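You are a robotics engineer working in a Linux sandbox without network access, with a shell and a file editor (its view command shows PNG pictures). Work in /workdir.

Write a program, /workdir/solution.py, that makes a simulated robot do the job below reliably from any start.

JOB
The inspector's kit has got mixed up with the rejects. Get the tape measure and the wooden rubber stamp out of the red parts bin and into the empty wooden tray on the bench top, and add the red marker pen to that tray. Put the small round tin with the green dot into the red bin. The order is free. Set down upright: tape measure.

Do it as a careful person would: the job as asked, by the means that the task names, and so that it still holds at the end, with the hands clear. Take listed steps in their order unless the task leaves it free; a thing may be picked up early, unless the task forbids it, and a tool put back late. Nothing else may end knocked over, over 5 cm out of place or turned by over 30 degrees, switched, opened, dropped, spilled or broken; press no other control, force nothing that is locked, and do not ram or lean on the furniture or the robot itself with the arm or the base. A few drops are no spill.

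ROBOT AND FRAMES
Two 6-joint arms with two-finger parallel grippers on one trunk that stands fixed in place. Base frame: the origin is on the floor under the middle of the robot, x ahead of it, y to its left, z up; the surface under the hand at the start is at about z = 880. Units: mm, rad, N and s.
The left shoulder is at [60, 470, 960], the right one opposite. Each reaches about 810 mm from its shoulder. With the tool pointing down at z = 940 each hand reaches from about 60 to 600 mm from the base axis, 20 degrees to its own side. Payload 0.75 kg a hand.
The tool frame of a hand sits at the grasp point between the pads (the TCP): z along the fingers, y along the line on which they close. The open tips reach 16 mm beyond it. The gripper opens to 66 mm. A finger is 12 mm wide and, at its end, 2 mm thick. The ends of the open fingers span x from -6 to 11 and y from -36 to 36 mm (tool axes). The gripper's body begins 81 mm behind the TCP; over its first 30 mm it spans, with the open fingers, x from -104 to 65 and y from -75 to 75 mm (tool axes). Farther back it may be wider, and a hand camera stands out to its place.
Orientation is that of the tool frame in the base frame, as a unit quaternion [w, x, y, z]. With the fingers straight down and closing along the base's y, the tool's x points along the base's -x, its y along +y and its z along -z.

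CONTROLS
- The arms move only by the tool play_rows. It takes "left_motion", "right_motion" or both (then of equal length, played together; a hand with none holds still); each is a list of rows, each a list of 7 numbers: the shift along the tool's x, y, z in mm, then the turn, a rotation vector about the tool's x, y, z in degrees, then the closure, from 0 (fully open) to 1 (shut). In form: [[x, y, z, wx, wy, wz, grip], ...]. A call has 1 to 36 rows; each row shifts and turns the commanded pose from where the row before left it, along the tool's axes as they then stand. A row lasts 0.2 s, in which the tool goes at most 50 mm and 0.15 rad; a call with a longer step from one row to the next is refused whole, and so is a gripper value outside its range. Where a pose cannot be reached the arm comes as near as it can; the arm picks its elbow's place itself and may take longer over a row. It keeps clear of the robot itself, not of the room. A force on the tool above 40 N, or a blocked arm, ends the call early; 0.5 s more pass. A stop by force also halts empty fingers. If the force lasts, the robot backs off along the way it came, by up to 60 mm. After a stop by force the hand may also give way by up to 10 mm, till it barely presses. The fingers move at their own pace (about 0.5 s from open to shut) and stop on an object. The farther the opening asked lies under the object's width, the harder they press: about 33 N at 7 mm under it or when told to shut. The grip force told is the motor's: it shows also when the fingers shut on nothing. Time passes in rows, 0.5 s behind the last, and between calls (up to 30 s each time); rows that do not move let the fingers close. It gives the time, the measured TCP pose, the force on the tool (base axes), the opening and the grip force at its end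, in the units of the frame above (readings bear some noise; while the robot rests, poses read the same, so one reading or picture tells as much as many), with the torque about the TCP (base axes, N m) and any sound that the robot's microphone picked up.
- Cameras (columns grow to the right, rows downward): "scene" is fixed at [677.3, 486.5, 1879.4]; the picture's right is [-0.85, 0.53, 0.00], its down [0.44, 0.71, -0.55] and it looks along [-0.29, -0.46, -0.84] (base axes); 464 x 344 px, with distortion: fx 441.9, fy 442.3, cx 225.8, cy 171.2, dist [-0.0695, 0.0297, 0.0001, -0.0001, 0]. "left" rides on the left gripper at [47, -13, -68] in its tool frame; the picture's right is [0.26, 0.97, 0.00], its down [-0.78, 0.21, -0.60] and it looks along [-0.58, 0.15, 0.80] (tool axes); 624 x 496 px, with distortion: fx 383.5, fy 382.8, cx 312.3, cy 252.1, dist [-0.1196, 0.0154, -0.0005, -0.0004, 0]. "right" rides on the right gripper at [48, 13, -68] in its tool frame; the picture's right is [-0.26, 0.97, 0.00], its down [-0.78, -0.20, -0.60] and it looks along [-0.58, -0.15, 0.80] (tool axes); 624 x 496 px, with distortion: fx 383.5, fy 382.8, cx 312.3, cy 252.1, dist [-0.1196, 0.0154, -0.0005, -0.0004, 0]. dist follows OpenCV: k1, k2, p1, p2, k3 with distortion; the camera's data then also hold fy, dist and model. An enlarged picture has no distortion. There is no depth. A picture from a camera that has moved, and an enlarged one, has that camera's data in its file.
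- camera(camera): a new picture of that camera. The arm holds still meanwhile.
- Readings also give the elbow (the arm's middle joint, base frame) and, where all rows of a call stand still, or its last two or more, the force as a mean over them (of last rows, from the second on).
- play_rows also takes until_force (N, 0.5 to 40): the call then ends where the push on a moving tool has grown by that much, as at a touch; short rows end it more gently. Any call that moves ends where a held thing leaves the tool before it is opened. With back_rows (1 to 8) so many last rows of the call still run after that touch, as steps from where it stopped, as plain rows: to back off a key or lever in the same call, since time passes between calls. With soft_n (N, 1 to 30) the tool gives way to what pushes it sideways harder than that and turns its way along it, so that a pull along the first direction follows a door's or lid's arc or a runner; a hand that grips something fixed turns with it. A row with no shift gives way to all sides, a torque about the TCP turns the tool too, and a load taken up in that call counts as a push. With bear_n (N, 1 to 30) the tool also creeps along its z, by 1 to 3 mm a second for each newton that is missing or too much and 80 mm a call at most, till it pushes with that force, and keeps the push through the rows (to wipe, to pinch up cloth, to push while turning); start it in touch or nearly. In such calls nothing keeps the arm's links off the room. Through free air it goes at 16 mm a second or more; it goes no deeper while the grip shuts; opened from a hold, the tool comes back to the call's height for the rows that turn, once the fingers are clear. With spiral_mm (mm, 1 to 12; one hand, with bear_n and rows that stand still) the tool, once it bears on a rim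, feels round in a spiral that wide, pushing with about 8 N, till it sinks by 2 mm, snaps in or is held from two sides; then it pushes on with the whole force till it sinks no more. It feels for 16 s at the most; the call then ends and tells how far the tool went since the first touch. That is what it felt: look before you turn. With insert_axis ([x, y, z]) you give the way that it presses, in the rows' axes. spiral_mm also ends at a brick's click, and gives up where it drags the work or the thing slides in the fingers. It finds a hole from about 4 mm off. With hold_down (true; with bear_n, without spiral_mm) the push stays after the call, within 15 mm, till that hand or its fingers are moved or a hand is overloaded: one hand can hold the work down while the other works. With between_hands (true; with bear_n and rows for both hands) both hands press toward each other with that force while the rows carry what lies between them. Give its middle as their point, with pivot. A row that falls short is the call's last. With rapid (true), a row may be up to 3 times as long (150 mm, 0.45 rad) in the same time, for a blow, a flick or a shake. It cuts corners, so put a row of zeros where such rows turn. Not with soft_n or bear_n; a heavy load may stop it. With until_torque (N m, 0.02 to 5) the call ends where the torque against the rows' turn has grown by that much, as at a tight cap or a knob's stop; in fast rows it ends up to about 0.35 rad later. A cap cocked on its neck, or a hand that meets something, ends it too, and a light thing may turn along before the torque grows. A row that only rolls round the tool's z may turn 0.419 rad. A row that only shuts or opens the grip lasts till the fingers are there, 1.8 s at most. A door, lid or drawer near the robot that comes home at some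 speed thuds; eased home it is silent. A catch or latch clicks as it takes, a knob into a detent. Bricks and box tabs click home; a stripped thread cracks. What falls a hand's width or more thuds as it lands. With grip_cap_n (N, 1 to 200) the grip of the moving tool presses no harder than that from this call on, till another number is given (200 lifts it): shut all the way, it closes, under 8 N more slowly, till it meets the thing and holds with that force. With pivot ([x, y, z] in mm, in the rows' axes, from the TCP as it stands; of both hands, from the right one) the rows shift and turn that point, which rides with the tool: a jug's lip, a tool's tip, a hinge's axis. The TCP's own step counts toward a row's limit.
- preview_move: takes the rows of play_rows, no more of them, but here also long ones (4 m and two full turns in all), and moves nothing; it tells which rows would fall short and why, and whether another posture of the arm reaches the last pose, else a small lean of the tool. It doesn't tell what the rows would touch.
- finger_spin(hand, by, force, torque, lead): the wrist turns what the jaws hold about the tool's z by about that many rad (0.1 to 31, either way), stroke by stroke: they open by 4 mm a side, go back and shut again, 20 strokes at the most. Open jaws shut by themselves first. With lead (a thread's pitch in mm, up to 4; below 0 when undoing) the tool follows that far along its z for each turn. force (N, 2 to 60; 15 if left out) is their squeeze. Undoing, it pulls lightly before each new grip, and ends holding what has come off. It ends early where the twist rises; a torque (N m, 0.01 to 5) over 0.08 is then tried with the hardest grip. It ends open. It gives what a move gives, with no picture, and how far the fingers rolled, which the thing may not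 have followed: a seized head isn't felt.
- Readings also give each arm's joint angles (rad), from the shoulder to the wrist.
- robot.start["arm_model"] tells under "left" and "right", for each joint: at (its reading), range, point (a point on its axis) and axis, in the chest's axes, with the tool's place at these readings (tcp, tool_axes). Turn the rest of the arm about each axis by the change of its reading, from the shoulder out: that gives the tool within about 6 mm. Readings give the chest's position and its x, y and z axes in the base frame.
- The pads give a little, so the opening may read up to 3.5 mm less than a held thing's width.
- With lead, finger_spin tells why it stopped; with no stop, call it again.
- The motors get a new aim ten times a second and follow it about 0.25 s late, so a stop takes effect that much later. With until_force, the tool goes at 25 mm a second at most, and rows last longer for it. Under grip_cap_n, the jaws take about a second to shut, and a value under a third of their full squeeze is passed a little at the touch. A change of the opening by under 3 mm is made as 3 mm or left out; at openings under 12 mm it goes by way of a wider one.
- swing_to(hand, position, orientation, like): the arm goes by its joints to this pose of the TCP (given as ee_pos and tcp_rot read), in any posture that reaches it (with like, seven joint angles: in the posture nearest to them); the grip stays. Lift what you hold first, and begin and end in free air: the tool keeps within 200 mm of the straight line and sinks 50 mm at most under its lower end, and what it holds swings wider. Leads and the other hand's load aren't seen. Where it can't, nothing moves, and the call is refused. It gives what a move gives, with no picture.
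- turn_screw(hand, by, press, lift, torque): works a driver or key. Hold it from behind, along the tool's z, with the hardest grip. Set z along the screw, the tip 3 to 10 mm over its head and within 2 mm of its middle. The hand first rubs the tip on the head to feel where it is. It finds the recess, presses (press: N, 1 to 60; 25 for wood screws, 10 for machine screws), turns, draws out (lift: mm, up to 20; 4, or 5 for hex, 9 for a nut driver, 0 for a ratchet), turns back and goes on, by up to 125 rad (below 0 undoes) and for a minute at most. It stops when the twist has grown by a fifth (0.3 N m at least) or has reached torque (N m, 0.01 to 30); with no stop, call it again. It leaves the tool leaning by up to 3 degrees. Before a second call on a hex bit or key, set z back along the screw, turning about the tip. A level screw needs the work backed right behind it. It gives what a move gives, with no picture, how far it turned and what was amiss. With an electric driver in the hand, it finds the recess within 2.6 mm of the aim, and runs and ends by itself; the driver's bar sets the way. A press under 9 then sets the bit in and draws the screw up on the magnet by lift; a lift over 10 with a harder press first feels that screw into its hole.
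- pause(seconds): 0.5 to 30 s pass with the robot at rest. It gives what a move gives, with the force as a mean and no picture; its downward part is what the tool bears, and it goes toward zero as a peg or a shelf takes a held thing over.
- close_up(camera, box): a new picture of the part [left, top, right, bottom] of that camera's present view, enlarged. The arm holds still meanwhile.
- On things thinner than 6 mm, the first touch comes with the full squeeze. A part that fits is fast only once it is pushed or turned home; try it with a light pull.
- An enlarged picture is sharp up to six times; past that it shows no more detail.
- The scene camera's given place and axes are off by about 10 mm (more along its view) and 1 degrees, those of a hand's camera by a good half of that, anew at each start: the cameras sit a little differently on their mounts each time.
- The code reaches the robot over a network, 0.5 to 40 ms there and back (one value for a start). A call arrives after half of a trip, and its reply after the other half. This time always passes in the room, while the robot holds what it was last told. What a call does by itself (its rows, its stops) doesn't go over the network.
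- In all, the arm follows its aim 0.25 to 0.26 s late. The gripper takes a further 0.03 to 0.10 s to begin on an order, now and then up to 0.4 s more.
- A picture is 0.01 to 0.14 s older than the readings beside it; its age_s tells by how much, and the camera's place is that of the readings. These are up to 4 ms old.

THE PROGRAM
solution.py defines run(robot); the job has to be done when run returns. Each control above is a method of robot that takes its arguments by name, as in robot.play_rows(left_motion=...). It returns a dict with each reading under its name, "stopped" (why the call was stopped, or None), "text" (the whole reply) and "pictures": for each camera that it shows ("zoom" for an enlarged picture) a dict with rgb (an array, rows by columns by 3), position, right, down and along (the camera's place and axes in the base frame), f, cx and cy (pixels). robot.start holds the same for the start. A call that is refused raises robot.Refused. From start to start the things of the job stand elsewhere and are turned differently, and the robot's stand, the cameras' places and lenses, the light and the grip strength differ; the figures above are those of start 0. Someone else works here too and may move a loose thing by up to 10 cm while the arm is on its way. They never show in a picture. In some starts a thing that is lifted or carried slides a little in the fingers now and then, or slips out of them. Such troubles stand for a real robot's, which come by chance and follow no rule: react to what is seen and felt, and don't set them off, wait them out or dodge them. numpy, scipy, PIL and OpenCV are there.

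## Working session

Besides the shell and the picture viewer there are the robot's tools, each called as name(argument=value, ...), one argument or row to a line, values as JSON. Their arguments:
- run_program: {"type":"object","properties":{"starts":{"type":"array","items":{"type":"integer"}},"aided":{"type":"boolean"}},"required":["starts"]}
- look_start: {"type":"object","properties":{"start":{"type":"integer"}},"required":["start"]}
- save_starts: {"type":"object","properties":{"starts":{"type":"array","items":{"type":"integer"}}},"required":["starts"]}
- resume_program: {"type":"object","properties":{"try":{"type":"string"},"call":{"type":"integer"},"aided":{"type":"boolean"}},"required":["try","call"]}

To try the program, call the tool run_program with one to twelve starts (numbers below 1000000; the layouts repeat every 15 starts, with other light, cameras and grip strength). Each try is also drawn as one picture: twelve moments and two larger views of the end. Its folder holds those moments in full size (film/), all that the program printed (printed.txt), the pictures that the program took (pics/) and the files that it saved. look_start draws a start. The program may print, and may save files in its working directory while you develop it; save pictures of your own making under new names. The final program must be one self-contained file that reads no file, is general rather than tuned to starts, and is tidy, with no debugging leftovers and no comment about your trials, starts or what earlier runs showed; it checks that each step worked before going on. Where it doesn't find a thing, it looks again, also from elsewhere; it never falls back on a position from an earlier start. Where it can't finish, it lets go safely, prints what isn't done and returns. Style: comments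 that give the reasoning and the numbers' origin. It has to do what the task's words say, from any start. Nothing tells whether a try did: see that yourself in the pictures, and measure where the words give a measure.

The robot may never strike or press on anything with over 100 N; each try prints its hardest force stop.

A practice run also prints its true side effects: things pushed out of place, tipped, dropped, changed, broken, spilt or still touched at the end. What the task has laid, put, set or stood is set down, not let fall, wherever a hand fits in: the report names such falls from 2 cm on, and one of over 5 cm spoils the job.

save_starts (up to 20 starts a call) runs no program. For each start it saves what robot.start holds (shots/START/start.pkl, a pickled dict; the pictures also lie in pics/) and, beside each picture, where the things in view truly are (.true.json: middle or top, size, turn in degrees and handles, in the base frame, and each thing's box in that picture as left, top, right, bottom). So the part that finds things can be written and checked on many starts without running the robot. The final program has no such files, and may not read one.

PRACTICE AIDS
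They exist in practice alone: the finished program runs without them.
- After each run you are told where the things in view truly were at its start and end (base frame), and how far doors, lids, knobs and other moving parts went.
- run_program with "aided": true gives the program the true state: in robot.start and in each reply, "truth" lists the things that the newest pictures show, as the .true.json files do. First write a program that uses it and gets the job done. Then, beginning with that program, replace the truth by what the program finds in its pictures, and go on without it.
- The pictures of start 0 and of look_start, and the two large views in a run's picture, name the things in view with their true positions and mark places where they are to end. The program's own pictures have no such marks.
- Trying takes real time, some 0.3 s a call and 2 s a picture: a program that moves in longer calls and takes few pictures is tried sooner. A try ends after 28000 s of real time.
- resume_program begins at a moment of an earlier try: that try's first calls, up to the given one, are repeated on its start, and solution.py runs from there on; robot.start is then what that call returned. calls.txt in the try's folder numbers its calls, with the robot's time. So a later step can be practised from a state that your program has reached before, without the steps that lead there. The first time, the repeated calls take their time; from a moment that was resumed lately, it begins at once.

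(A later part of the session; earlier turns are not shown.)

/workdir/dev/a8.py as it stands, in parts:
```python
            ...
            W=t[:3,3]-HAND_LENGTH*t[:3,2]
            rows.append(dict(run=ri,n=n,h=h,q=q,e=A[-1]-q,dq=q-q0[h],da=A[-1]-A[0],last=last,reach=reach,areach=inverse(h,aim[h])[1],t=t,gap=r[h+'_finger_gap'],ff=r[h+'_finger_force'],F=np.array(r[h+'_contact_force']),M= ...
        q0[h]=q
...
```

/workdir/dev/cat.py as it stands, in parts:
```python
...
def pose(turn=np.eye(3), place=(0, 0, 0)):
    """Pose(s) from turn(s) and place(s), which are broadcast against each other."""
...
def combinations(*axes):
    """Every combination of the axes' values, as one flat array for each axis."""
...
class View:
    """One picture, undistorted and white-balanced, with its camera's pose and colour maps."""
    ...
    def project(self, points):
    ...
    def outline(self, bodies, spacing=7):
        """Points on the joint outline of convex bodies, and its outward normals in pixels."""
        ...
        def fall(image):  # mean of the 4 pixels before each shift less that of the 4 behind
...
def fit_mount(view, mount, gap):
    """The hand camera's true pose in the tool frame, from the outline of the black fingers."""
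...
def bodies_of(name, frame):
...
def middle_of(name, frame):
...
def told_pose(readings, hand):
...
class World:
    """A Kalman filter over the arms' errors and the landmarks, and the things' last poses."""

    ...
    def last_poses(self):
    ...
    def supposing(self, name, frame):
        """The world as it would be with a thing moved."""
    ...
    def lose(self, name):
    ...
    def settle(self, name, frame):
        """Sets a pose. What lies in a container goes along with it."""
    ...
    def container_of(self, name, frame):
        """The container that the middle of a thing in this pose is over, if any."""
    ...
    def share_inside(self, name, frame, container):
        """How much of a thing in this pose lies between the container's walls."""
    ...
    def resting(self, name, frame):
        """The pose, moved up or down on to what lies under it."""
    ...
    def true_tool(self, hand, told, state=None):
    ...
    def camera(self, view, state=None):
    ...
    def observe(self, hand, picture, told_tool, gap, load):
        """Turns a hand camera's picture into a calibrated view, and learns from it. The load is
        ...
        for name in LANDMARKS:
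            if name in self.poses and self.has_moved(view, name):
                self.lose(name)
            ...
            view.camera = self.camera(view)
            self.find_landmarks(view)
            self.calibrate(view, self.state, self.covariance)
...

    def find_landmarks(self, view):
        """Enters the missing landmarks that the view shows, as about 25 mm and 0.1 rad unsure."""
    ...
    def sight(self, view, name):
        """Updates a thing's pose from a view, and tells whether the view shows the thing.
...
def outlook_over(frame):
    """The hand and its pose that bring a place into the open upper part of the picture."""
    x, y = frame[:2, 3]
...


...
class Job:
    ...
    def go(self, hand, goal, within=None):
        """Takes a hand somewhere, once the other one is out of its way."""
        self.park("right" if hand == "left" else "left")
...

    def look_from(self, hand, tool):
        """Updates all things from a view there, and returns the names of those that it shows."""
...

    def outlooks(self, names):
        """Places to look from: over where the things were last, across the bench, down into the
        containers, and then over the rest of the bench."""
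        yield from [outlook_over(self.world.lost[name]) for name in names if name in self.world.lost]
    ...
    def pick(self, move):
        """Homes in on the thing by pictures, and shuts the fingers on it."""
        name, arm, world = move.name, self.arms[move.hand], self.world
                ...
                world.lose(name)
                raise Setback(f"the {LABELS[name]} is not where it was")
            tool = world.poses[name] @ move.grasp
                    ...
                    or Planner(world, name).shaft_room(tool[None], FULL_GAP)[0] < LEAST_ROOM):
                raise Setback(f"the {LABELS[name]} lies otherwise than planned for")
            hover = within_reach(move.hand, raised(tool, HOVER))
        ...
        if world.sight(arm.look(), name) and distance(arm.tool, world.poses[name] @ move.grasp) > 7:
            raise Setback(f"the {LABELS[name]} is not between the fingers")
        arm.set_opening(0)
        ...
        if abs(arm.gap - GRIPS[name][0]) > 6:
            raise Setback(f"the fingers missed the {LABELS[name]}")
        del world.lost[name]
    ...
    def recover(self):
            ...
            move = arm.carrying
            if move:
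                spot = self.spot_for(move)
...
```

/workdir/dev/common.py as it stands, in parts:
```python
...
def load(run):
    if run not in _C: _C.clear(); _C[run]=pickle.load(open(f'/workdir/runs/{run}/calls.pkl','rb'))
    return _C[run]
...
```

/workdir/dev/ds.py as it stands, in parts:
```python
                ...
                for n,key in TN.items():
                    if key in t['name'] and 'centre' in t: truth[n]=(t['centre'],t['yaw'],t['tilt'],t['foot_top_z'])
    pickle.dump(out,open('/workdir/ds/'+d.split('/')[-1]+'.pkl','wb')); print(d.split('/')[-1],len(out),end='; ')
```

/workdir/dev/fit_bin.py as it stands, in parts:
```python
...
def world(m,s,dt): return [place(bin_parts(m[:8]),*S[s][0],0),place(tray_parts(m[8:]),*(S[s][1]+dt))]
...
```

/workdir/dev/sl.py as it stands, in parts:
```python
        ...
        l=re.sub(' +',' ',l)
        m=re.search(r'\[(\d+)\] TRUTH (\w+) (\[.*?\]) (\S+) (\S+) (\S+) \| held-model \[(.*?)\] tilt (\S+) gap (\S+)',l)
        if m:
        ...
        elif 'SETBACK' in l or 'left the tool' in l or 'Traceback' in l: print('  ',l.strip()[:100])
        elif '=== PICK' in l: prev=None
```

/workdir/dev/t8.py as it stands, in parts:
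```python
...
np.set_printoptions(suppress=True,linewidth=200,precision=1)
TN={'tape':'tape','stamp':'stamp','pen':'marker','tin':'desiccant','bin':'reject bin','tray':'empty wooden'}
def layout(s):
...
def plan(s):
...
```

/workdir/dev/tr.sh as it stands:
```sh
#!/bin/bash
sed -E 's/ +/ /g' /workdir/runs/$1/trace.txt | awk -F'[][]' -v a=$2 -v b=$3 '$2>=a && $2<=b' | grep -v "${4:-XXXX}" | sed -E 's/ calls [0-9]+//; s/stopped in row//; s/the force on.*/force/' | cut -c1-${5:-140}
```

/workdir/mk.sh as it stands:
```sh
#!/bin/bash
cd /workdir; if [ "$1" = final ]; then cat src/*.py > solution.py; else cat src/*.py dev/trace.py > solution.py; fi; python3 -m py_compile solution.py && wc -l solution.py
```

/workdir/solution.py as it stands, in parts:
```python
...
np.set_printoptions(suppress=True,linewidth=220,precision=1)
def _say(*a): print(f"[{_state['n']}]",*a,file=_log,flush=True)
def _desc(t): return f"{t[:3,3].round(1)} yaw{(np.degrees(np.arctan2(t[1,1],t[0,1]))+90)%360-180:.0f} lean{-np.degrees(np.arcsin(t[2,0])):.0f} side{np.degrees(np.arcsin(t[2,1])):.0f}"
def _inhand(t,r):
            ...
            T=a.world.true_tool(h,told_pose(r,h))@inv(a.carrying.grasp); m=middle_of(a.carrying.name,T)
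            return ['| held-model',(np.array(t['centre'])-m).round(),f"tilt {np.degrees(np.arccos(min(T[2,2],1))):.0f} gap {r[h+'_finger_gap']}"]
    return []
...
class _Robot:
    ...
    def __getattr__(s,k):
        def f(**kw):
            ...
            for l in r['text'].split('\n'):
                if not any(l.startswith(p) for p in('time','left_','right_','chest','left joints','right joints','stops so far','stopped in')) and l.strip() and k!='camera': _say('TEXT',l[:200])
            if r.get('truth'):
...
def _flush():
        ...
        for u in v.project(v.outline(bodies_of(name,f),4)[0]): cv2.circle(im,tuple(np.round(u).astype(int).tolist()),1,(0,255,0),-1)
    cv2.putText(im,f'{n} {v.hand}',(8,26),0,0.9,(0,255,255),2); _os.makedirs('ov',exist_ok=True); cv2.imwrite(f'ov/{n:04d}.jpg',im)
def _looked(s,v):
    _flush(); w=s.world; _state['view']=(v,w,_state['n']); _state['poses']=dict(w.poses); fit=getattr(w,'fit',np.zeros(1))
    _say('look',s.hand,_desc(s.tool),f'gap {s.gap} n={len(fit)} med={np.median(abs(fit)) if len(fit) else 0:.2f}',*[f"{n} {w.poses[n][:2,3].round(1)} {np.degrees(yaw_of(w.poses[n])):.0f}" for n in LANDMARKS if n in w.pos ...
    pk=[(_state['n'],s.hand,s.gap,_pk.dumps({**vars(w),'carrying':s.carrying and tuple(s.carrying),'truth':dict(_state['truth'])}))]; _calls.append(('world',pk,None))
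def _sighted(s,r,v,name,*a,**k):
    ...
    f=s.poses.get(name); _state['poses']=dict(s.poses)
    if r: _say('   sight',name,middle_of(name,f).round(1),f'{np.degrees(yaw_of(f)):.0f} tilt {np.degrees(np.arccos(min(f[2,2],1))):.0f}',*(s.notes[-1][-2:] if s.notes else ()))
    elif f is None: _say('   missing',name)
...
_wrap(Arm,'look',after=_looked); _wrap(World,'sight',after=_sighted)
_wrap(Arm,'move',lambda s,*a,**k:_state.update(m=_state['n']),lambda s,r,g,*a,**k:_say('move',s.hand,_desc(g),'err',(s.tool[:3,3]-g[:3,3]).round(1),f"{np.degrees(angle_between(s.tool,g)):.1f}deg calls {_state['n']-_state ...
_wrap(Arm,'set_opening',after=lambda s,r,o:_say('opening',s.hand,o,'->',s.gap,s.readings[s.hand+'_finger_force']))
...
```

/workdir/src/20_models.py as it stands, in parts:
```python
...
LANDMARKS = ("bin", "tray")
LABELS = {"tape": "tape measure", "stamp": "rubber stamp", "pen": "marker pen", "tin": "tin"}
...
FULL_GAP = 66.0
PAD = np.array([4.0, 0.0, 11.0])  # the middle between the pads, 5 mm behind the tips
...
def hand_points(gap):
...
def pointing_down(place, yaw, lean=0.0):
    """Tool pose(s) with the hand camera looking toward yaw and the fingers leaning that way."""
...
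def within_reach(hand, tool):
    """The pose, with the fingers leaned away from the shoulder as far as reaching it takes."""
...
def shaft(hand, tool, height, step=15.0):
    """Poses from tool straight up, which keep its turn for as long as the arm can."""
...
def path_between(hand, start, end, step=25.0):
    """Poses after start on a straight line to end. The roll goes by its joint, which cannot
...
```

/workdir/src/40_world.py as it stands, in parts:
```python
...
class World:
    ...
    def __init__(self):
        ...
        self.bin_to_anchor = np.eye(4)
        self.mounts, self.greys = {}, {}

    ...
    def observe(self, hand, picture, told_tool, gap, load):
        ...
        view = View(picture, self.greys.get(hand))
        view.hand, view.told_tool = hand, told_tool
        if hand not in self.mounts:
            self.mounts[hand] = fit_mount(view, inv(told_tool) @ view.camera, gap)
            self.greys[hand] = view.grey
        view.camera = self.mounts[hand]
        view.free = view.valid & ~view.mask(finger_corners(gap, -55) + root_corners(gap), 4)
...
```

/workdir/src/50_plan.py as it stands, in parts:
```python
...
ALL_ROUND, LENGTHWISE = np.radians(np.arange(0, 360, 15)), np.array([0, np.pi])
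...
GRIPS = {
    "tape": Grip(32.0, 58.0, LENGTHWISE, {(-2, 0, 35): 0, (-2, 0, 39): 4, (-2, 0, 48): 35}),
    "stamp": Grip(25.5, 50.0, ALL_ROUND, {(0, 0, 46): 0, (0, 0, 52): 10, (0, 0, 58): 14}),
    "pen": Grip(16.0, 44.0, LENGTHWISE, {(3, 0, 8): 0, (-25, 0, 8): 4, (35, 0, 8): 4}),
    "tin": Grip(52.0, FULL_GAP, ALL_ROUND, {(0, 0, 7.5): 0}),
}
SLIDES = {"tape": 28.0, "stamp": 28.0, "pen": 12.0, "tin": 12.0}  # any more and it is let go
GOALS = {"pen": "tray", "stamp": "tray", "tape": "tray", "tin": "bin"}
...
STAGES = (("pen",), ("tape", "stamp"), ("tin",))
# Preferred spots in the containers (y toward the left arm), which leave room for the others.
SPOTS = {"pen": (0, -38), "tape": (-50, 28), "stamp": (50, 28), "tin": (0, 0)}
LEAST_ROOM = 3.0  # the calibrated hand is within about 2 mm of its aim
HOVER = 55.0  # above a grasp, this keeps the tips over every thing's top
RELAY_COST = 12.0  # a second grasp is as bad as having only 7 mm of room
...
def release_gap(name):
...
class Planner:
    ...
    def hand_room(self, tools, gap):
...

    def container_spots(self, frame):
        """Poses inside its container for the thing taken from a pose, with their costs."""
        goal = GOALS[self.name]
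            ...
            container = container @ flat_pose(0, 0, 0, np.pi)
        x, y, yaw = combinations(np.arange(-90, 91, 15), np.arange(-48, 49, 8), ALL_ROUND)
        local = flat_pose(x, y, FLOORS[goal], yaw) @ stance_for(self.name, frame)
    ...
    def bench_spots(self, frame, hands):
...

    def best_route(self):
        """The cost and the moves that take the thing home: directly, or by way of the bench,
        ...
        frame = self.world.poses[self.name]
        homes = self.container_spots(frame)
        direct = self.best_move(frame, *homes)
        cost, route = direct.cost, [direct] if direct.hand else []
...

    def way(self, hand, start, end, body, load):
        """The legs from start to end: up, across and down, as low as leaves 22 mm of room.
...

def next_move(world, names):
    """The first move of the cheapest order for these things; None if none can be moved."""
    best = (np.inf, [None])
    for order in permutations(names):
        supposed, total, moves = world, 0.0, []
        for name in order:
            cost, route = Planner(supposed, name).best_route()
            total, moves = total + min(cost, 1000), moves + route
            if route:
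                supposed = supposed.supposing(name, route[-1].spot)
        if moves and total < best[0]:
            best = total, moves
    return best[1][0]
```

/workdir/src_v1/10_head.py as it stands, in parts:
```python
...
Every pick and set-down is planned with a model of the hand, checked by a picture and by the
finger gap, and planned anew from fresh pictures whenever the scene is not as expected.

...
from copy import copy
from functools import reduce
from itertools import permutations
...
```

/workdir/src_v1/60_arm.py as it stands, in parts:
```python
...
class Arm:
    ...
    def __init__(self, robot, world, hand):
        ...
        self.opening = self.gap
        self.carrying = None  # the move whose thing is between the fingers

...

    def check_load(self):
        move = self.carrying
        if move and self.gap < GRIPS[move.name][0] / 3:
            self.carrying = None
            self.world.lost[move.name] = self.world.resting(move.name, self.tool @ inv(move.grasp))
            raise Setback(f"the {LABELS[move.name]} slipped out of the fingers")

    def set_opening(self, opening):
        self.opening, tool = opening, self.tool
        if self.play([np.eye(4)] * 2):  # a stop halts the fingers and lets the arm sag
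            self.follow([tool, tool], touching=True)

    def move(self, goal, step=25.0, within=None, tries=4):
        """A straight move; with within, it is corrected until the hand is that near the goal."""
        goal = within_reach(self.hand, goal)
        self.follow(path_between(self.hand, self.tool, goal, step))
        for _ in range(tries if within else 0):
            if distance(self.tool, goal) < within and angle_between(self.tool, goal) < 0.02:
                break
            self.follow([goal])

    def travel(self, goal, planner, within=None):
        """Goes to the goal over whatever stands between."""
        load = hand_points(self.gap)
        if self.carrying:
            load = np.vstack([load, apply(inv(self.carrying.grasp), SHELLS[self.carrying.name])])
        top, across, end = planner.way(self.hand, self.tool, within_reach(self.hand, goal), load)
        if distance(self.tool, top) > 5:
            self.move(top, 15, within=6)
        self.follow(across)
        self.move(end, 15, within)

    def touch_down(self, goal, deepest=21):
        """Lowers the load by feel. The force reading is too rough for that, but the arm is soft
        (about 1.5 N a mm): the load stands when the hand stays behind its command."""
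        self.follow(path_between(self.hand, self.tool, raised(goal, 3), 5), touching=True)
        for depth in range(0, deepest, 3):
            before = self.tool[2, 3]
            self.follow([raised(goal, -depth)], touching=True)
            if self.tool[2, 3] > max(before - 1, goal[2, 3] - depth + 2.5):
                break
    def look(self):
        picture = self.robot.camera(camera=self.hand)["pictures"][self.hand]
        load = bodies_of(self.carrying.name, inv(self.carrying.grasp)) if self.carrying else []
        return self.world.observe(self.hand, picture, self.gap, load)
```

```bash
cd /workdir; python3 - <<'EOF'
p='src/50_plan.py'; s=open(p).read()
s=s.replace("(-2, 0, 48): 35}","(-2, 0, 49): 35}")
s=s.replace('''    def container_spots(self, frame):
        """Poses inside its container for the thing taken from a pose, with their costs."""''','''    def container_spots(self, frame, band=LENGTH):
        """Poses inside its container for the thing taken from a pose, with their costs."""''')
s=s.replace("combinations(np.arange(-90, 91, 15), np.arange(-48, 49, 8), ALL_ROUND)","combinations(band, np.arange(-48, 49, 8), ALL_ROUND)")
s=s.replace('''SPOTS = {"pen": (0, -38), "tape": (-50, 28), "stamp": (50, 28), "tin": (0, 0)}
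''','''SPOTS = {"pen": (0, -38), "tape": (0, 28), "stamp": (0, 28), "tin": (0, 0)}
LENGTH = np.arange(-90, 91, 12.0)  # places along a container
''')
s=s.replace("    def best_route(self):","    def best_route(self, band):").replace("homes = self.container_spots(frame)\n        direct","homes = self.container_spots(frame, band)\n        direct")
a=s.index("def next_move(")
s=s[:a]+'''def next_move(world, names):
    """The first move of the cheapest plan for these things; None if none can be moved. Only a
    small part of the tray may be in an arm's reach, and the first thing must not block it for
    the second, so each order is tried with the first thing in each quarter of the tray."""
    plans = []
    for first, *others in permutations(names):
        planner = Planner(world, first)
        for band in np.split(LENGTH, 4 if others else 1):
            plans.append((*planner.best_route(band), others))
    best = (np.inf, None)
    for cost, route, others in sorted(plans, key=lambda plan: plan[0]):
        if cost < best[0]:
            supposed = world.supposing(route[0].name, route[-1].spot)
            cost += sum(min(Planner(supposed, name).best_route(LENGTH)[0], 1000) for name in others)
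            best = min(best, (cost, route[0]), key=lambda plan: plan[0])
    return best[1]


'''
open(p,'w').write(s)
EOF
cd dev; OMP_NUM_THREADS=1 python3 t8.py 'range(15)'
```

```text
0 stamp l c20 z58 l-25 rm10/15/15 r536/589 | tape l BENCH[285. -65.]-90 c17 z39 l-5 rm15/10/21 r523/583 | tape r c9 z35 l20 rm9/12/9 r435/528 | tin l c4 z7 l10 rm30/9/27 r304/540 26s
1 stamp l c4 z46 l-10 rm12/20/21 r571/587 | tape l BENCH[410. 360.]30 c1 z35 l-5 rm15/16/16 r550/415 | tape l c4 z35 l-30 rm14/12/16 r466/585 | tin l c4 z7 l10 rm30/9/27 r400/542 12s
2 stamp l c6 z46 l-15 rm10/15/14 r533/589 | tape l c9 z35 l-5 rm15/12/10 r518/589 | tin l c4 z7 l10 rm30/9/27 r289/506 11s
3 tape l BENCH[375. 220.]90 c1 z35 l-5 rm15/19/30 r555/423 | tape l c7 z35 l-45 rm29/12/11 r346/590 | stamp l BENCH[405. 205.]-150 c2 z46 l10 rm12/29/30 r570/445 | stamp l c6 z46 l-40 rm30/15/13 r358/573 | tin l c4 z7 l10 rm30/9/27 r297/540 33s
4 tape l BENCH[375. 220.]90 c1 z35 l-5 rm15/19/30 r555/423 | tape l c6 z35 l-45 rm28/12/13 r346/578 | stamp l c34 z58 l-30 rm7/7/16 r547/590 | tin l c4 z7 l10 rm30/9/27 r319/540 39s
5 tape l c6 z35 l-5 rm15/10/16 r550/593 | stamp l c12 z46 l-15 rm10/11/8 r567/588 | tin l c4 z7 l10 rm30/9/27 r322/542 10s
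6 tape l BENCH[375. 220.]90 c1 z35 l-5 rm15/19/30 r555/423 | tape l c5 z35 l-45 rm24/12/13 r346/581 | stamp l c7 z46 l-10 rm12/20/12 r563/591 | tin l c4 z7 l10 rm30/9/27 r335/540 24s
7 tape l c2 z35 l-5 rm15/18/17 r483/577 | stamp l c5 z46 l-15 rm10/16/17 r501/584 | tin l c4 z7 l10 rm20/9/27 r367/474 7s
8 stamp l c4 z46 l-10 rm12/22/20 r535/589 | tape l BENCH[375. 270.]90 c1 z35 l-5 rm15/19/30 r518/398 | tape l c5 z35 l-35 rm30/10/18 r348/593 | tin l BENCH[450. 270.]-90 c1 z8 l-30 rm18/30/30 r382/368 | tin l c5 z7 l20 rm20/11/12 r395/491 20s
9 stamp l c4 z46 l-10 rm12/22/20 r535/589 | tape l BENCH[375. 270.]90 c1 z35 l-5 rm15/19/18 r518/398 | tape l c5 z35 l-35 rm17/10/18 r348/593 | tin l c4 z7 l10 rm30/9/27 r305/506 19s
10 tape l BENCH[435. 235.]90 c1 z35 l-5 rm15/21/24 r555/462 | tape l c7 z35 l-45 rm21/12/11 r398/590 | stamp l BENCH[435. 235.]-120 c2 z46 l10 rm12/18/16 r570/446 | stamp l c6 z46 l-40 rm26/17/13 r350/568 | tin l c5 z7 l20 rm19/11/12 r376/524 33s
11 tape l BENCH[375. 220.]90 c1 z35 l-5 rm15/19/30 r555/423 | tape l c8 z35 l-45 rm28/9/13 r346/591 | stamp l BENCH[405. 205.]-150 c2 z46 l10 rm12/29/29 r570/445 | stamp l c5 z46 l-45 rm30/13/12 r321/575 | tin l c4 z7 l10 rm18/9/27 r424/540 48s
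12 stamp l c8 z46 l-15 rm10/15/12 r569/591 | tape r c45 z49 l-20 rm8/20/15 r590/497 | tin l c4 z7 l10 rm21/9/27 r390/540 20s
13 tape l c6 z35 l-5 rm15/12/13 r518/588 | stamp l c7 z46 l-15 rm10/15/12 r533/593 | tin l BENCH[450. 270.]-30 c1 z8 l-30 rm16/16/30 r386/389 | tin l c5 z7 l20 rm20/11/12 r395/491 12s
14 tape l BENCH[300. -65.]90 c14 z35 l-5 rm15/8/23 r555/591 | tape r c1 z35 l5 rm18/18/20 r486/499 | stamp l BENCH[405. 205.]-150 c2 z46 l10 rm12/29/30 r570/445 | stamp l c3 z46 l-45 rm30/24/16 r321/572 | tin l c4 z7 l10 rm30/9/27 r302/540 48s
```

```bash
cd /workdir; python3 - <<'EOF'
p='src/50_plan.py'; s=open(p).read()
a=s.index("    def best_route("); b=s.index("    def way(")
s=s[:a]+'''    @cached_property
    def relays(self):
        """The best moves to the open bench: to where the other hand can take the thing over, and
        to where the same hand can grip it anew at another lean."""
        frame = self.world.poses[self.name]
        return [self.best_move(frame, *self.bench_spots(frame, hands))
                for hands in (HANDS, ["left" if frame[1, 3] > 0 else "right"])]

    def best_route(self, band):
        """The cost and the moves that take the thing home, directly or by way of the bench."""
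        frame = self.world.poses[self.name]
        homes = self.container_spots(frame, band)
        direct = self.best_move(frame, *homes)
        cost, route = direct.cost, [direct]
        for first in self.relays if cost > RELAY_COST else []:
            if first.cost + RELAY_COST < cost:
                second = self.best_move(first.spot, *homes)
                if first.cost + RELAY_COST + second.cost < cost:
                    cost, route = first.cost + RELAY_COST + second.cost, [first, second]
        return cost, route

'''+s[b:]
open(p,'w').write(s)
p='src/10_head.py'; s=open(p).read()
s=s.replace("from functools import reduce","from functools import cached_property, reduce")
open(p,'w').write(s)

p='src/60_arm.py'; s=open(p).read()
a=s.index("    def check_load(self):")
s=s[:a]+'''    def check_load(self):
        move = self.carrying
        if move and self.gap < GRIPS[move.name].width / 3:
            self.carrying = None
            self.world.lost[move.name] = self.world.resting(move.name, self.tool @ inv(move.grasp))
            raise Setback(f"the {LABELS[move.name]} slipped out of the fingers")

    def set_opening(self, opening):
        self.opening, tool = opening, self.tool
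        if self.play([np.eye(4)] * 2):  # a stop halts the fingers and lets the arm sag
            self.follow([tool, tool], touching=True)

    def reach(self, path, within=None, tries=4):
        """Follows a path; with within, it corrects until the hand is that near the end."""
        self.follow(path)
        for _ in range(tries if within else 0):
            if distance(self.tool, path[-1]) < within and angle_between(self.tool, path[-1]) < 0.02:
                break
            self.follow(path[-1:])

    def move(self, goal, step, within=None, tries=4):
        self.reach(path_between(self.hand, self.tool, within_reach(self.hand, goal), step),
                   within, tries)

    def lift(self, height):
        self.reach(shaft(self.hand, self.tool, height, 8)[1:])

    def travel(self, goal, within=None):
        """Goes to the goal over whatever stands between."""
        move = self.carrying
        load = apply(inv(move.grasp), SHELLS[move.name]) if move else []
        up, across, down = Planner(self.world, move and move.name).way(
            self.hand, self.tool, goal, hand_points(self.gap), load)
        if distance(up[0], up[-1]) > 5:
            self.reach(up[1:], 6, 2)
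        if distance(down[0], down[-1]) > 5:
            self.reach(across, 6, 2)
            self.reach(down[1:], within)
        else:
            self.reach(across + down[-1:], within)

    def touch_down(self, goal, above):
        """Lowers the load by feel, as it may have slid. The force reading is too rough for that,
        but the arm is soft (about 1.5 N a mm): the load stands when the hand stays behind."""
        heights = [self.tool[2, 3]] * 2
        for height in np.arange(above, -25, -4):
            self.follow([within_reach(self.hand, raised(goal, height))], touching=True)
            heights.append(self.tool[2, 3])
            if heights[-1] > max(heights[-3] - 2.5, goal[2, 3] + height + 5):
                break
        self.follow([self.tool], touching=True)  # takes the pressure off

    def look(self):
        self.readings = self.robot.camera(camera=self.hand)
        move = self.carrying
        load = [raised(inv(self.tool) @ self.tool, 0)] if False else []
        if move:
            held = self.tool @ inv(move.grasp)
            load = [np.vstack(corners) for corners in zip(*(
                bodies_of(move.name, inv(self.tool) @ raised(held, -slide))
                for slide in (0, SLIDES[move.name])))]
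        return self.world.observe(self.hand, self.readings["pictures"][self.hand], self.told,
                                  self.gap, load)


'''
s=s.replace("        load = [raised(inv(self.tool) @ self.tool, 0)] if False else []\n        if move:","        if move:").replace("        move = self.carrying\n        if move:\n            held","        move, load = self.carrying, []\n        if move:  # the thing covers the picture from where it should hang to where it may\n            held")
open(p,'w').write(s)
EOF
cat > src/70_job.py <<'EOF'
# --------------------------------------------------------------------------------------- job

def outlook(x, y, z, degrees, lean=0.0):
    return pointing_down((x, y, z), np.radians(degrees), np.radians(lean))


def outlook_over(frame):
    """The hand and its pose that bring a place into the open upper part of the picture."""
    x, y = frame[:2, 3]
    hand = "left" if y > 0 else "right"
    return hand, outlook(np.clip(x - 80, 260, 420), np.clip(y + 20 * np.sign(y), -480, 480), 1135, 0)


# Each hand waits before its own shoulder and looks across the bench, above all but the frame.
PARKED = {"left": outlook(320, 430, 1150, -75), "right": outlook(320, -450, 1150, 75)}
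TRIES = 12  # grasps for one thing; a fruitless search for it or for a way to grasp it counts as 3


class Job:
    def __init__(self, robot):
        self.robot, self.world = robot, World()
        self.arms = {hand: Arm(robot, self.world, hand) for hand in HANDS}
        self.tries = Counter()
        self.unsettled = set()  # things that were gripped and have not been set down since

    # Looking

    def park(self, hand):
        if distance(self.arms[hand].tool, PARKED[hand]) > 60:
            self.arms[hand].travel(PARKED[hand])

    def go(self, hand, goal, within=None):
        """Takes a hand somewhere, once the other one is out of its way."""
        self.park("right" if hand == "left" else "left")
        self.arms[hand].travel(goal, within)

    def look(self, hand):
        """Updates all things from the hand's view, those that are known first."""
        view, held = self.arms[hand].look(), [arm.carrying.name for arm in self.arms.values()
                                              if arm.carrying]
        for name in sorted(GOALS, key=lambda name: name not in self.world.poses):
            if name not in held and self.world.anchor is not None:
                self.world.sight(view, name)

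    def look_from(self, hand, tool):
        self.go(hand, tool)
        self.look(hand)

    def outlooks(self, names):
        """Places to look from: over where the things were last, across the bench, down into the
        containers, and then over the rest of the bench."""
        yield from [outlook_over(self.world.lost[name]) for name in names if name in self.world.lost]
        yield from PARKED.items()
        for name in LANDMARKS:
            if name in self.world.poses:
                yield outlook_over(self.world.poses[name])
        for x, y, degrees in ((330, 300, 0), (400, 300, 90), (400, 150, -90), (400, 100, 90)):
            yield "left", outlook(x, y, 1140, degrees, -10)
            yield "right", outlook(x, -y, 1140, -degrees, -10)

    def unknown(self, names):
        return [name for name in names if name not in self.world.poses]

    def survey(self, names, least=0):
        """Looks from one place after another until these things are known."""
        if self.unknown(LANDMARKS):
            self.world.find_landmarks(View(self.robot.camera(camera="scene")["pictures"]["scene"]))
        for count, (hand, tool) in enumerate(self.outlooks(self.unknown(names))):
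            if count >= least and not self.unknown(names):
                break
            self.look_from(hand, tool)

    def is_home(self, name):
        frame, goal = self.world.poses.get(name), GOALS[name]
        return (frame is not None and goal in self.world.poses
                and self.world.share_inside(name, frame, goal) > 0.97
                and (name != "tape" or frame[2, 2] > 0.9))

    # Handling

    def pick(self, move):
        """Homes in on the thing by pictures, and shuts the fingers on it."""
        name, arm, world, grip = move.name, self.arms[move.hand], self.world, GRIPS[move.name]
        planned = world.poses[name] @ move.grasp
        self.go(move.hand, raised(planned, HOVER), within=3)
        for _ in range(3):
            if not world.sight(arm.look(), name) or self.unknown(LANDMARKS):
                world.lose(name)
                raise Setback(f"the {LABELS[name]} is not where it was")
            tool = world.poses[name] @ move.grasp
            if (distance(tool, planned) > 20 or angle_between(tool, planned) > 0.35
                    or Planner(world, name).hand_room(tool[None], grip.opening)[0] < LEAST_ROOM):
                raise Setback(f"the {LABELS[name]} lies otherwise than planned for")
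            hover = within_reach(move.hand, raised(tool, HOVER))
            if distance(arm.tool, hover) < 5 and angle_between(arm.tool, hover) < 0.08:
                break
            arm.move(hover, 10, within=3)
        arm.set_opening(grip.opening)
        arm.reach(shaft(move.hand, raised(tool, 14), HOVER - 14, 8)[::-1], within=2, tries=3)
        arm.move(tool, 4, within=2, tries=2)
        world.sight(arm.look(), name)
        if name not in world.poses or distance(arm.tool, world.poses[name] @ move.grasp) > 8:
            raise Setback(f"the {LABELS[name]} is not between the fingers")
        arm.set_opening(0)
        if abs(arm.gap - grip.width) > 6:
            world.lose(name)
            raise Setback(f"the fingers missed the {LABELS[name]}")
        del world.poses[name]
        arm.carrying = move
        self.unsettled.add(name)
        arm.lift(25)

    def other_spot(self, move):
        """The best spot for a thing in the hand: in its container, or else on the bench."""
        planner = Planner(self.world, move.name)
        for spots in (planner.container_spots(move.spot),
                      planner.bench_spots(move.spot, [move.hand])):
            cost, _, spot = planner.best_set_down(move.hand, move.grasp[None], np.zeros(1), *spots)
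            if cost < np.inf:
                return spot
        return move.spot

    def put(self, hand):
        """Carries the load to its spot, checks the spot by a picture, and sets the load down."""
        arm, world = self.arms[hand], self.world
        name, grasp, above = arm.carrying.name, arm.carrying.grasp, SLIDES[arm.carrying.name]
        for _ in range(3):
            aimed = self.spot()
            self.go(hand, raised(aimed @ grasp, above + 10), within=3)
            self.look(hand)
            self.survey(LANDMARKS)
            if Planner(world, name).best_set_down(
                    hand, grasp[None], np.zeros(1), self.spot()[None], np.zeros(1))[0] == np.inf:
                self.aim_at(name, self.other_spot(arm.carrying))
            if distance(arm.tool, raised(self.spot() @ grasp, above + 10)) < 10:
                break
        else:
            self.go(hand, raised(self.spot() @ grasp, above + 10), within=3)
        arm.move(raised(self.spot() @ grasp, above + 4), 8, within=2.5, tries=3)
        self.release(arm, self.spot())
        self.look(hand)

    def aim_at(self, name, spot):
        """Notes a spot relative to a container, whose pose is corrected with every picture."""
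        self.ground = self.world.container_of(name, spot) or "bin"
        self.local_spot = inv(self.world.last_poses[self.ground]) @ spot

    def spot(self):
        return self.world.last_poses[self.ground] @ self.local_spot

    def release(self, arm, spot):
        """Sets the load down on a spot below it, and draws the fingers up clear of it."""
        move = arm.carrying
        arm.touch_down(spot @ move.grasp, SLIDES[move.name])
        self.world.settle(move.name, spot)
        self.unsettled.discard(move.name)
        arm.carrying = None
        arm.set_opening(release_gap(move.name))
        arm.lift(HOVER + 10)
        arm.set_opening(FULL_GAP)

    def free_hands(self):
        """Ends with both hands open and clear. A load is set down, never let fall."""
        for hand, arm in self.arms.items():
            if arm.carrying:
                self.put(hand)
            elif arm.opening < FULL_GAP:
                arm.set_opening(max(arm.opening, min(arm.gap + 16, FULL_GAP)))
                arm.lift(HOVER + 10)
                arm.set_opening(FULL_GAP)

    # The whole

    def next_move(self):
        """What to do next; None if nothing is left that can be done. A thing that fell into its
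        container is taken up and set down properly, if the hand gets at it there."""
        for stage in STAGES:
            while True:
                names = [name for name in stage if self.tries[name] < TRIES
                         and (name in self.unsettled or not self.is_home(name))]
                if not names:
                    break
                self.survey([*LANDMARKS, *names])
                if self.unknown(LANDMARKS):
                    return None
                names = [name for name in names if name in self.unsettled or not self.is_home(name)]
                move = next_move(self.world, [name for name in names if name in self.world.poses])
                if move:
                    return move
                for name in names:
                    self.tries[name] += 3
                    if name in self.world.poses:  # it may lie otherwise than it seemed
                        self.look_from(*outlook_over(self.world.poses[name]))
        return None

    def work(self):
        self.survey([*LANDMARKS, *GOALS], least=4)
        inspected = False
        for _ in range(5 * TRIES):
            try:
                self.free_hands()
                move = self.next_move()
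                if move:
                    inspected = False
                    self.tries[move.name] += 1
                    self.aim_at(move.name, move.spot)
                    self.pick(move)
                    self.put(move.hand)
                elif inspected or self.unknown(LANDMARKS):
                    break
                else:
                    for name in LANDMARKS:
                        self.look_from(*outlook_over(self.world.last_poses[name]))
                    inspected = True
            except (Setback, self.robot.Refused) as setback:
                print(setback)

    def wind_up(self):
        """Puts down what is still held right where it is, and draws both hands back."""
        for hand, arm in self.arms.items():
            try:
                if arm.carrying:
                    held = arm.tool @ inv(arm.carrying.grasp)
                    self.release(arm, self.world.resting(arm.carrying.name, held))
                self.park(hand)
            except (Setback, self.robot.Refused) as setback:
                print(setback)


def run(robot):
    job = Job(robot)
    job.work()
    job.wind_up()
    for name, goal in GOALS.items():
        if not job.is_home(name):
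            print(f"Not done: the {LABELS[name]} was not seen in its place in the {goal}.")
EOF
cat > dev/trace.py <<'EOF'


# ======================================================================= DEV ONLY
import pickle as _pk, time as _time, traceback as _tb, os as _os
_TN={'tape':'tape','stamp':'stamp','pen':'marker','tin':'desiccant','bin':'reject bin','tray':'empty wooden'}
_log=open('trace.txt','w'); _calls=[]; _state={'n':0,'truth':{},'pic':0}
np.set_printoptions(suppress=True,linewidth=220,precision=1)
def _say(*a): print(f"[{_state['n']}]",*a,file=_log,flush=True)
def _desc(t): return f"{t[:3,3].round(1)} yaw{(np.degrees(np.arctan2(t[1,1],t[0,1]))+90)%360-180:.0f} lean{-np.degrees(np.arcsin(t[2,0])):.0f} side{np.degrees(np.arcsin(t[2,1])):.0f}"
def _inhand(t,r):
    for h,a in _state.get('arms',{}).items():
        if a.carrying and _TN[a.carrying.name] in t['name'] and h+'_ee_pos' in r:
            T=a.world.true_tool(h,told_pose(r,h))@inv(a.carrying.grasp); m=middle_of(a.carrying.name,T)
            return ['| held-model',(np.array(t['centre'])-m).round(),f"tilt {np.degrees(np.arccos(min(T[2,2],1))):.0f} gap {r[h+'_finger_gap']}"]
    return []
_wrapped_job=Job.__init__
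def _jinit(s,r): _wrapped_job(s,r); _state['arms']=s.arms
Job.__init__=_jinit
class _Robot:
    def __init__(s,r): s.r=r; s.start=r.start; s.Refused=r.Refused; _calls.append(('start',None,r.start))
    def __getattr__(s,k):
        def f(**kw):
            _state['n']+=1; r=getattr(s.r,k)(**kw); _calls.append((k,kw,r))
            if r.get('stopped'): _say('STOPPED',r['stopped'][:110])
            for l in r['text'].split('\n'):
                if not any(l.startswith(p) for p in('time','left_','right_','chest','left joints','right joints','stops so far','stopped in')) and l.strip() and k!='camera': _say('TEXT',l[:200])
            if r.get('truth'):
                for t in r['truth']:
                    for n,key in _TN.items():
                        if key in t['name'] and 'centre' in t:
                            v=(t['centre'],t['yaw'],t['tilt'],t['foot_top_z'][0])
                            if _state['truth'].get(n)!=v: _say('   TRUTH',n,*v,*_inhand(t,r))
                            _state['truth'][n]=v
            return r
        return f
def _wrap(cls,name,before=None,after=None):
    old=getattr(cls,name)
    def new(s,*a,**k):
        if before: before(s,*a,**k)
        try: r=old(s,*a,**k)
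        except Setback as e:
            if not getattr(e,'told',0): _say('SETBACK',name,e); e.told=1
            raise
        if after: after(s,r,*a,**k)
        return r
    setattr(cls,name,new)
def _flush():
    if 'view' not in _state: return
    v,w,n=_state.pop('view'); im=((255*np.clip(v.rgb[:,:,::-1]/255.,0,1)**0.7).astype(np.uint8)*v.valid[...,None]).copy()
    for name,f in _state.get('poses',{}).items():
        for u in v.project(v.outline(bodies_of(name,f),4)[0]): cv2.circle(im,tuple(np.round(u).astype(int).tolist()),1,(0,255,0),-1)
    cv2.putText(im,f'{n} {v.hand}',(8,26),0,0.9,(0,255,255),2); _os.makedirs('ov',exist_ok=True); cv2.imwrite(f'ov/{n:04d}.jpg',im)
def _looked(s,v):
    _flush(); w=s.world; _state['view']=(v,w,_state['n']); _state['poses']=dict(w.poses); fit=getattr(w,'fit',np.zeros(1))
    _say('look',s.hand,_desc(s.tool),f'gap {s.gap} n={len(fit)} med={np.median(abs(fit)) if len(fit) else 0:.2f}',*[f"{n} {w.poses[n][:2,3].round(1)} {np.degrees(yaw_of(w.poses[n])):.0f}" if n in w.poses else 'NO '+n for n in LANDMARKS])
    pk=[(_state['n'],s.hand,s.gap,_pk.dumps({**{k:x for k,x in vars(w).items() if k!='best'},'told':s.told,'carrying':s.carrying and tuple(s.carrying),'truth':dict(_state['truth'])}))]; _calls.append(('world',pk,None))
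def _sighted(s,r,v,name,*a,**k):
    f=s.poses.get(name); _state['poses']=dict(s.poses)
    if r: _say('   sight',name,middle_of(name,f).round(1),f'{np.degrees(yaw_of(f)):.0f} tilt {np.degrees(np.arccos(min(f[2,2],1))):.0f}',_state.pop('q',''),_state.pop('found',''))
    elif f is None: _say('   missing',name)
    _state.pop('q',''); _state.pop('found','')
_wrap(Arm,'look',after=_looked); _wrap(World,'sight',after=_sighted)
_wrap(World,'refine',after=lambda s,r,*a:_state.setdefault('q',f'q{r.quality:.2f} s{r.share:.2f}'))
_wrap(World,'find',after=lambda s,r,*a:_state.update(found=f'FOUND q{r.quality:.2f}' if r.frame is not None else ''))
_wrap(World,'has_moved',after=lambda s,r,v,n:r and _say('MOVED',n))
_wrap(World,'find_landmarks',after=lambda s,r,v:(_say('landmarks',*[f"{n} {s.poses[n][:2,3].round(1)} {np.degrees(yaw_of(s.poses[n])):.0f}" for n in LANDMARKS if n in s.poses]),_state.pop('q',''),_state.pop('found','')))
_wrap(Arm,'reach',lambda s,*a,**k:_state.update(m=_state['n']),lambda s,r,p,*a,**k:_say('move',s.hand,_desc(p[-1]),'err',(s.tool[:3,3]-p[-1][:3,3]).round(1),f"{np.degrees(angle_between(s.tool,p[-1])):.1f}deg calls {_state['n']-_state['m']} gap {s.gap} F",np.round(s.readings[s.hand+'_contact_force'])))
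_wrap(Arm,'set_opening',after=lambda s,r,o:_say('opening',s.hand,o,'->',s.gap,s.readings[s.hand+'_finger_force']))
_wrap(Job,'pick',lambda s,m:_say('=== PICK',m.name,m.hand,f'cost {m.cost:.0f} z{apply(m.grasp,PAD[None])[0,2]:.0f} spot',m.spot[:3,3])); _wrap(Job,'put',lambda s,h:_say('=== PUT',h))
def _peek(s,*a,**k):
    if 'truth' in s.robot.start: s.robot.camera(camera=s.hand)
_wrap(Arm,'touch_down',after=lambda s,r,g,*a:(_say('touch',s.hand,'err',(s.tool[:3,3]-g[:3,3]).round(1),f"{np.degrees(angle_between(s.tool,g)):.1f}deg"),_peek(s)))
_wrap(Job,'free_hands'); _wrap(Job,'next_move'); _wrap(Job,'wind_up',lambda s:_say('=== END')); _wrap(Job,'look_from')
_run=run
def run(robot):
    t=_time.time()
    try: _run(_Robot(robot))
    except Exception: _say(_tb.format_exc()); print(_tb.format_exc()[-600:])
    finally:
        _flush(); _say('end',round(_time.time()-t),'s'); _pk.dump(_calls,open('calls.pkl','wb'))
EOF
./mk.sh; python3 - <<'EOF'
import pickle
C=pickle.load(open('/workdir/runs/013_start16/calls.pkl','rb'))
for k,kw,r in C[:8]:
    if r: print(k,[x for x in r if x.startswith('left')][:3],list(r.get('pictures',{})))
EOF
df -h /workdir | tail -1; du -sh runs
```

```text
1674 solution.py
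start ['left_ee_pos', 'left_tcp_rot', 'left_contact_force'] ['scene', 'right', 'left']
play_rows ['left_ee_pos', 'left_tcp_rot', 'left_contact_force'] []
play_rows ['left_ee_pos', 'left_tcp_rot', 'left_contact_force'] []
camera [] ['left']
play_rows ['left_ee_pos', 'left_tcp_rot', 'left_contact_force'] []
play_rows ['left_ee_pos', 'left_tcp_rot', 'left_contact_force'] []
camera [] ['right']
/dev/vda        252G  3.7G   78G   5% /
1.6G	runs
```

```bash
cd /workdir; python3 - <<'EOF'
p='src/60_arm.py'; s=open(p).read()
s=s.replace("        self.readings = self.robot.camera(camera=self.hand)\n",'        picture = self.robot.camera(camera=self.hand)["pictures"][self.hand]\n')
s=s.replace('''self.world.observe(self.hand, self.readings["pictures"][self.hand], self.told,
                                  self.gap, load)''','self.world.observe(self.hand, picture, self.told, self.gap, load)')
open(p,'w').write(s)
EOF
./mk.sh; cd dev; python3 - <<'EOF'
from common import *
def cam(p): return pose(Rotation.from_matrix(np.stack([p['right'],p['down'],p['along']],1)).as_matrix(),p['position'])
D=[]
for run in ('013_start16','013_start31','013_start35'):
    C=load(run); st=C[0][2]; M={h:inv(told_pose(st,h))@cam(st['pictures'][h]) for h in HANDS}; last={h:st for h in HANDS}
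    for k,kw,r in C:
        if k=='play_rows': last['left' if 'left_motion' in kw else 'right']=r
        if k=='camera':
            h=kw['camera']; a=told_pose(last[h],h); b=cam(r['pictures'][h])@inv(M[h]); D.append((distance(a,b),np.degrees(angle_between(a,b))))
print(np.percentile(D,(50,90,99,100),axis=0))
EOF
```

```text
1673 solution.py
[[0.56 0.13]
 [1.14 0.24]
 [1.4  0.31]
 [1.62 0.32]]
```

```bash
cd /workdir; python3 - <<'EOF'
p='src/40_world.py'; s=open(p).read()
s=s.replace('''        view.hand, view.told_tool = hand, told_tool
        if hand not in self.mounts:
            self.mounts[hand] = fit_mount(view, inv(told_tool) @ view.camera, gap)
            self.greys[hand] = view.grey
''','''        told_mount = self.told_mounts.setdefault(hand, inv(told_tool) @ view.camera)
        view.hand, view.told_tool = hand, view.camera @ inv(told_mount)  # as the picture was taken
        if hand not in self.mounts:
            self.mounts[hand], self.greys[hand] = fit_mount(view, told_mount, gap), view.grey
''')
s=s.replace("self.mounts, self.greys = {}, {}","self.told_mounts, self.mounts, self.greys = {}, {}, {}")
open(p,'w').write(s)
EOF
./mk.sh
```

```text
1673 solution.py
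```

run_program(
  starts=[3,16],
  aided=true,
)

```text
start 3: the program ran to its end; ended at 394 s after 216 calls; force stops 2, the hardest at 40 N; side effects: none; picture: runs/014_start3/film.png
truly, at the start (base frame, mm): tape measure middle [380.0, 70.0, 917.0], turned -90.0 degrees; wooden tray top [420.0, -130.0, 884.0], turned -90.0 degrees; rubber stamp middle [465.0, 70.0, 923.0], turned -90.0 degrees; marker pen middle [496.0, -314.0, 889.0], turned -75.0 degrees; green-dot desiccant tin middle [304.0, 302.0, 887.0], turned -57.0 degrees; bench scale tare button middle [561.0, 370.0, 944.0], slid to -0.0 (shut 0.0, open 2.0); brass cartridge middle [592.0, -560.0, 893.0], turned 3.0 degrees; left bench drawer middle [399.0, 450.0, 752.0], slid to 0.0 (shut 0.0, open 360.0); brass cartridge middle [614.0, -560.0, 893.0], turned 3.0 degrees; right bench drawer middle [399.0, -450.0, 752.0], slid to 0.0 (shut 0.0, open 360.0); brass cartridge middle [592.0, -300.0, 897.0], turned 3.0 degrees; metal frame middle [700.0, -300.0, 1045.0], turned -90.0 degrees; brass cartridge middle [635.0, -560.0, 893.0], turned 3.0 degrees; lot card middle [600.0, 640.0, 881.0], turned -90.0 degrees; brass cartridge middle [614.0, -300.0, 897.0], turned 3.0 degrees
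truly, at the end (base frame, mm): tape measure middle [416.0, -124.0, 922.0], turned -174.0 degrees; wooden tray top [420.0, -130.0, 884.0], turned -90.0 degrees; rubber stamp middle [342.0, -114.0, 928.0], turned -105.0 degrees; marker pen middle [429.0, -153.0, 898.0], turned -178.0 degrees; green-dot desiccant tin middle [427.0, 84.0, 891.0], turned 32.0 degrees; reject bin top [420.0, 70.0, 884.0], turned -90.0 degrees; bench scale tare button middle [561.0, 370.0, 944.0], slid to -0.0 (shut 0.0, open 2.0); brass cartridge middle [592.0, -300.0, 897.0], turned 3.0 degrees; brass cartridge middle [592.0, -560.0, 893.0], turned 3.0 degrees; brass cartridge middle [614.0, -560.0, 893.0], turned 3.0 degrees; left bench drawer middle [399.0, 450.0, 752.0], slid to 0.0 (shut 0.0, open 360.0); metal frame middle [700.0, -300.0, 1045.0], turned -90.0 degrees; right bench drawer middle [399.0, -450.0, 752.0], slid to 0.0 (shut 0.0, open 360.0); brass cartridge middle [614.0, -300.0, 897.0], turned 3.0 degrees; brass cartridge middle [635.0, -300.0, 897.0], turned 3.0 degrees; brass cartridge middle [635.0, -560.0, 893.0], turned 3.0 degrees
truly, parts that move: bench scale tare button slides from 0 (shut) to 2 (open) mm: -0 at the start, -0 to -0 on the way, -0 at the end; left bench drawer slides from 0 (shut) to 360 (open) mm: 0 at the start, 0 to 0 on the way, 0 at the end; right bench drawer slides from 0 (shut) to 360 (open) mm: 0 at the start, 0 to 0 on the way, 0 at the end

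start 16: the program ran to its end; ended at 329 s after 191 calls; force stops 2, the hardest at 40 N; side effects: none; picture: runs/014_start16/film.png
truly, at the start (base frame, mm): tape measure middle [430.0, 120.0, 917.0], turned -90.0 degrees; wooden tray top [399.0, -90.0, 884.0], turned 89.0 degrees; rubber stamp middle [515.0, 120.0, 923.0], turned -90.0 degrees; marker pen middle [409.0, -300.0, 889.0], turned 69.0 degrees; green-dot desiccant tin middle [434.0, 305.0, 887.0], turned -132.0 degrees; reject bin top [470.0, 120.0, 884.0], turned -90.0 degrees; reject bin middle [470.0, 120.0, 942.0], turned -90.0 degrees; empty wooden tray middle [399.0, -90.0, 893.0], turned 89.0 degrees; brass cartridge middle [642.0, -510.0, 893.0], turned 3.0 degrees; right bench drawer middle [449.0, -400.0, 752.0], slid to 0.0 (shut 0.0, open 360.0); brass cartridge middle [664.0, -510.0, 893.0], turned 3.0 degrees
truly, at the end (base frame, mm): tape measure middle [441.0, -71.0, 922.0], turned -17.0 degrees; wooden tray top [400.0, -90.0, 884.0], turned 89.0 degrees; rubber stamp middle [335.0, -64.0, 928.0], turned -175.0 degrees; marker pen middle [408.0, -115.0, 898.0], turned -2.0 degrees; green-dot desiccant tin middle [464.0, 102.0, 891.0], turned 138.0 degrees; reject bin top [470.0, 120.0, 884.0], turned -90.0 degrees; bench scale tare button middle [611.0, 420.0, 944.0], slid to -0.0 (shut 0.0, open 2.0); reject bin middle [470.0, 120.0, 942.0], turned -90.0 degrees; right bench drawer middle [449.0, -400.0, 752.0], slid to 0.0 (shut 0.0, open 360.0); brass cartridge middle [642.0, -510.0, 893.0], turned 3.0 degrees; left bench drawer middle [449.0, 500.0, 752.0], slid to 0.0 (shut 0.0, open 360.0); brass cartridge middle [664.0, -510.0, 893.0],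 turned 3.0 degrees
truly, parts that move: right bench drawer slides from 0 (shut) to 360 (open) mm: 0 at the start, 0 to 0 on the way, 0 at the end; bench scale tare button slides from 0 (shut) to 2 (open) mm: -0 at the start, -0 to -0 on the way, -0 at the end; left bench drawer slides from 0 (shut) to 360 (open) mm: 0 at the start, 0 to 0 on the way, 0 at the end
```

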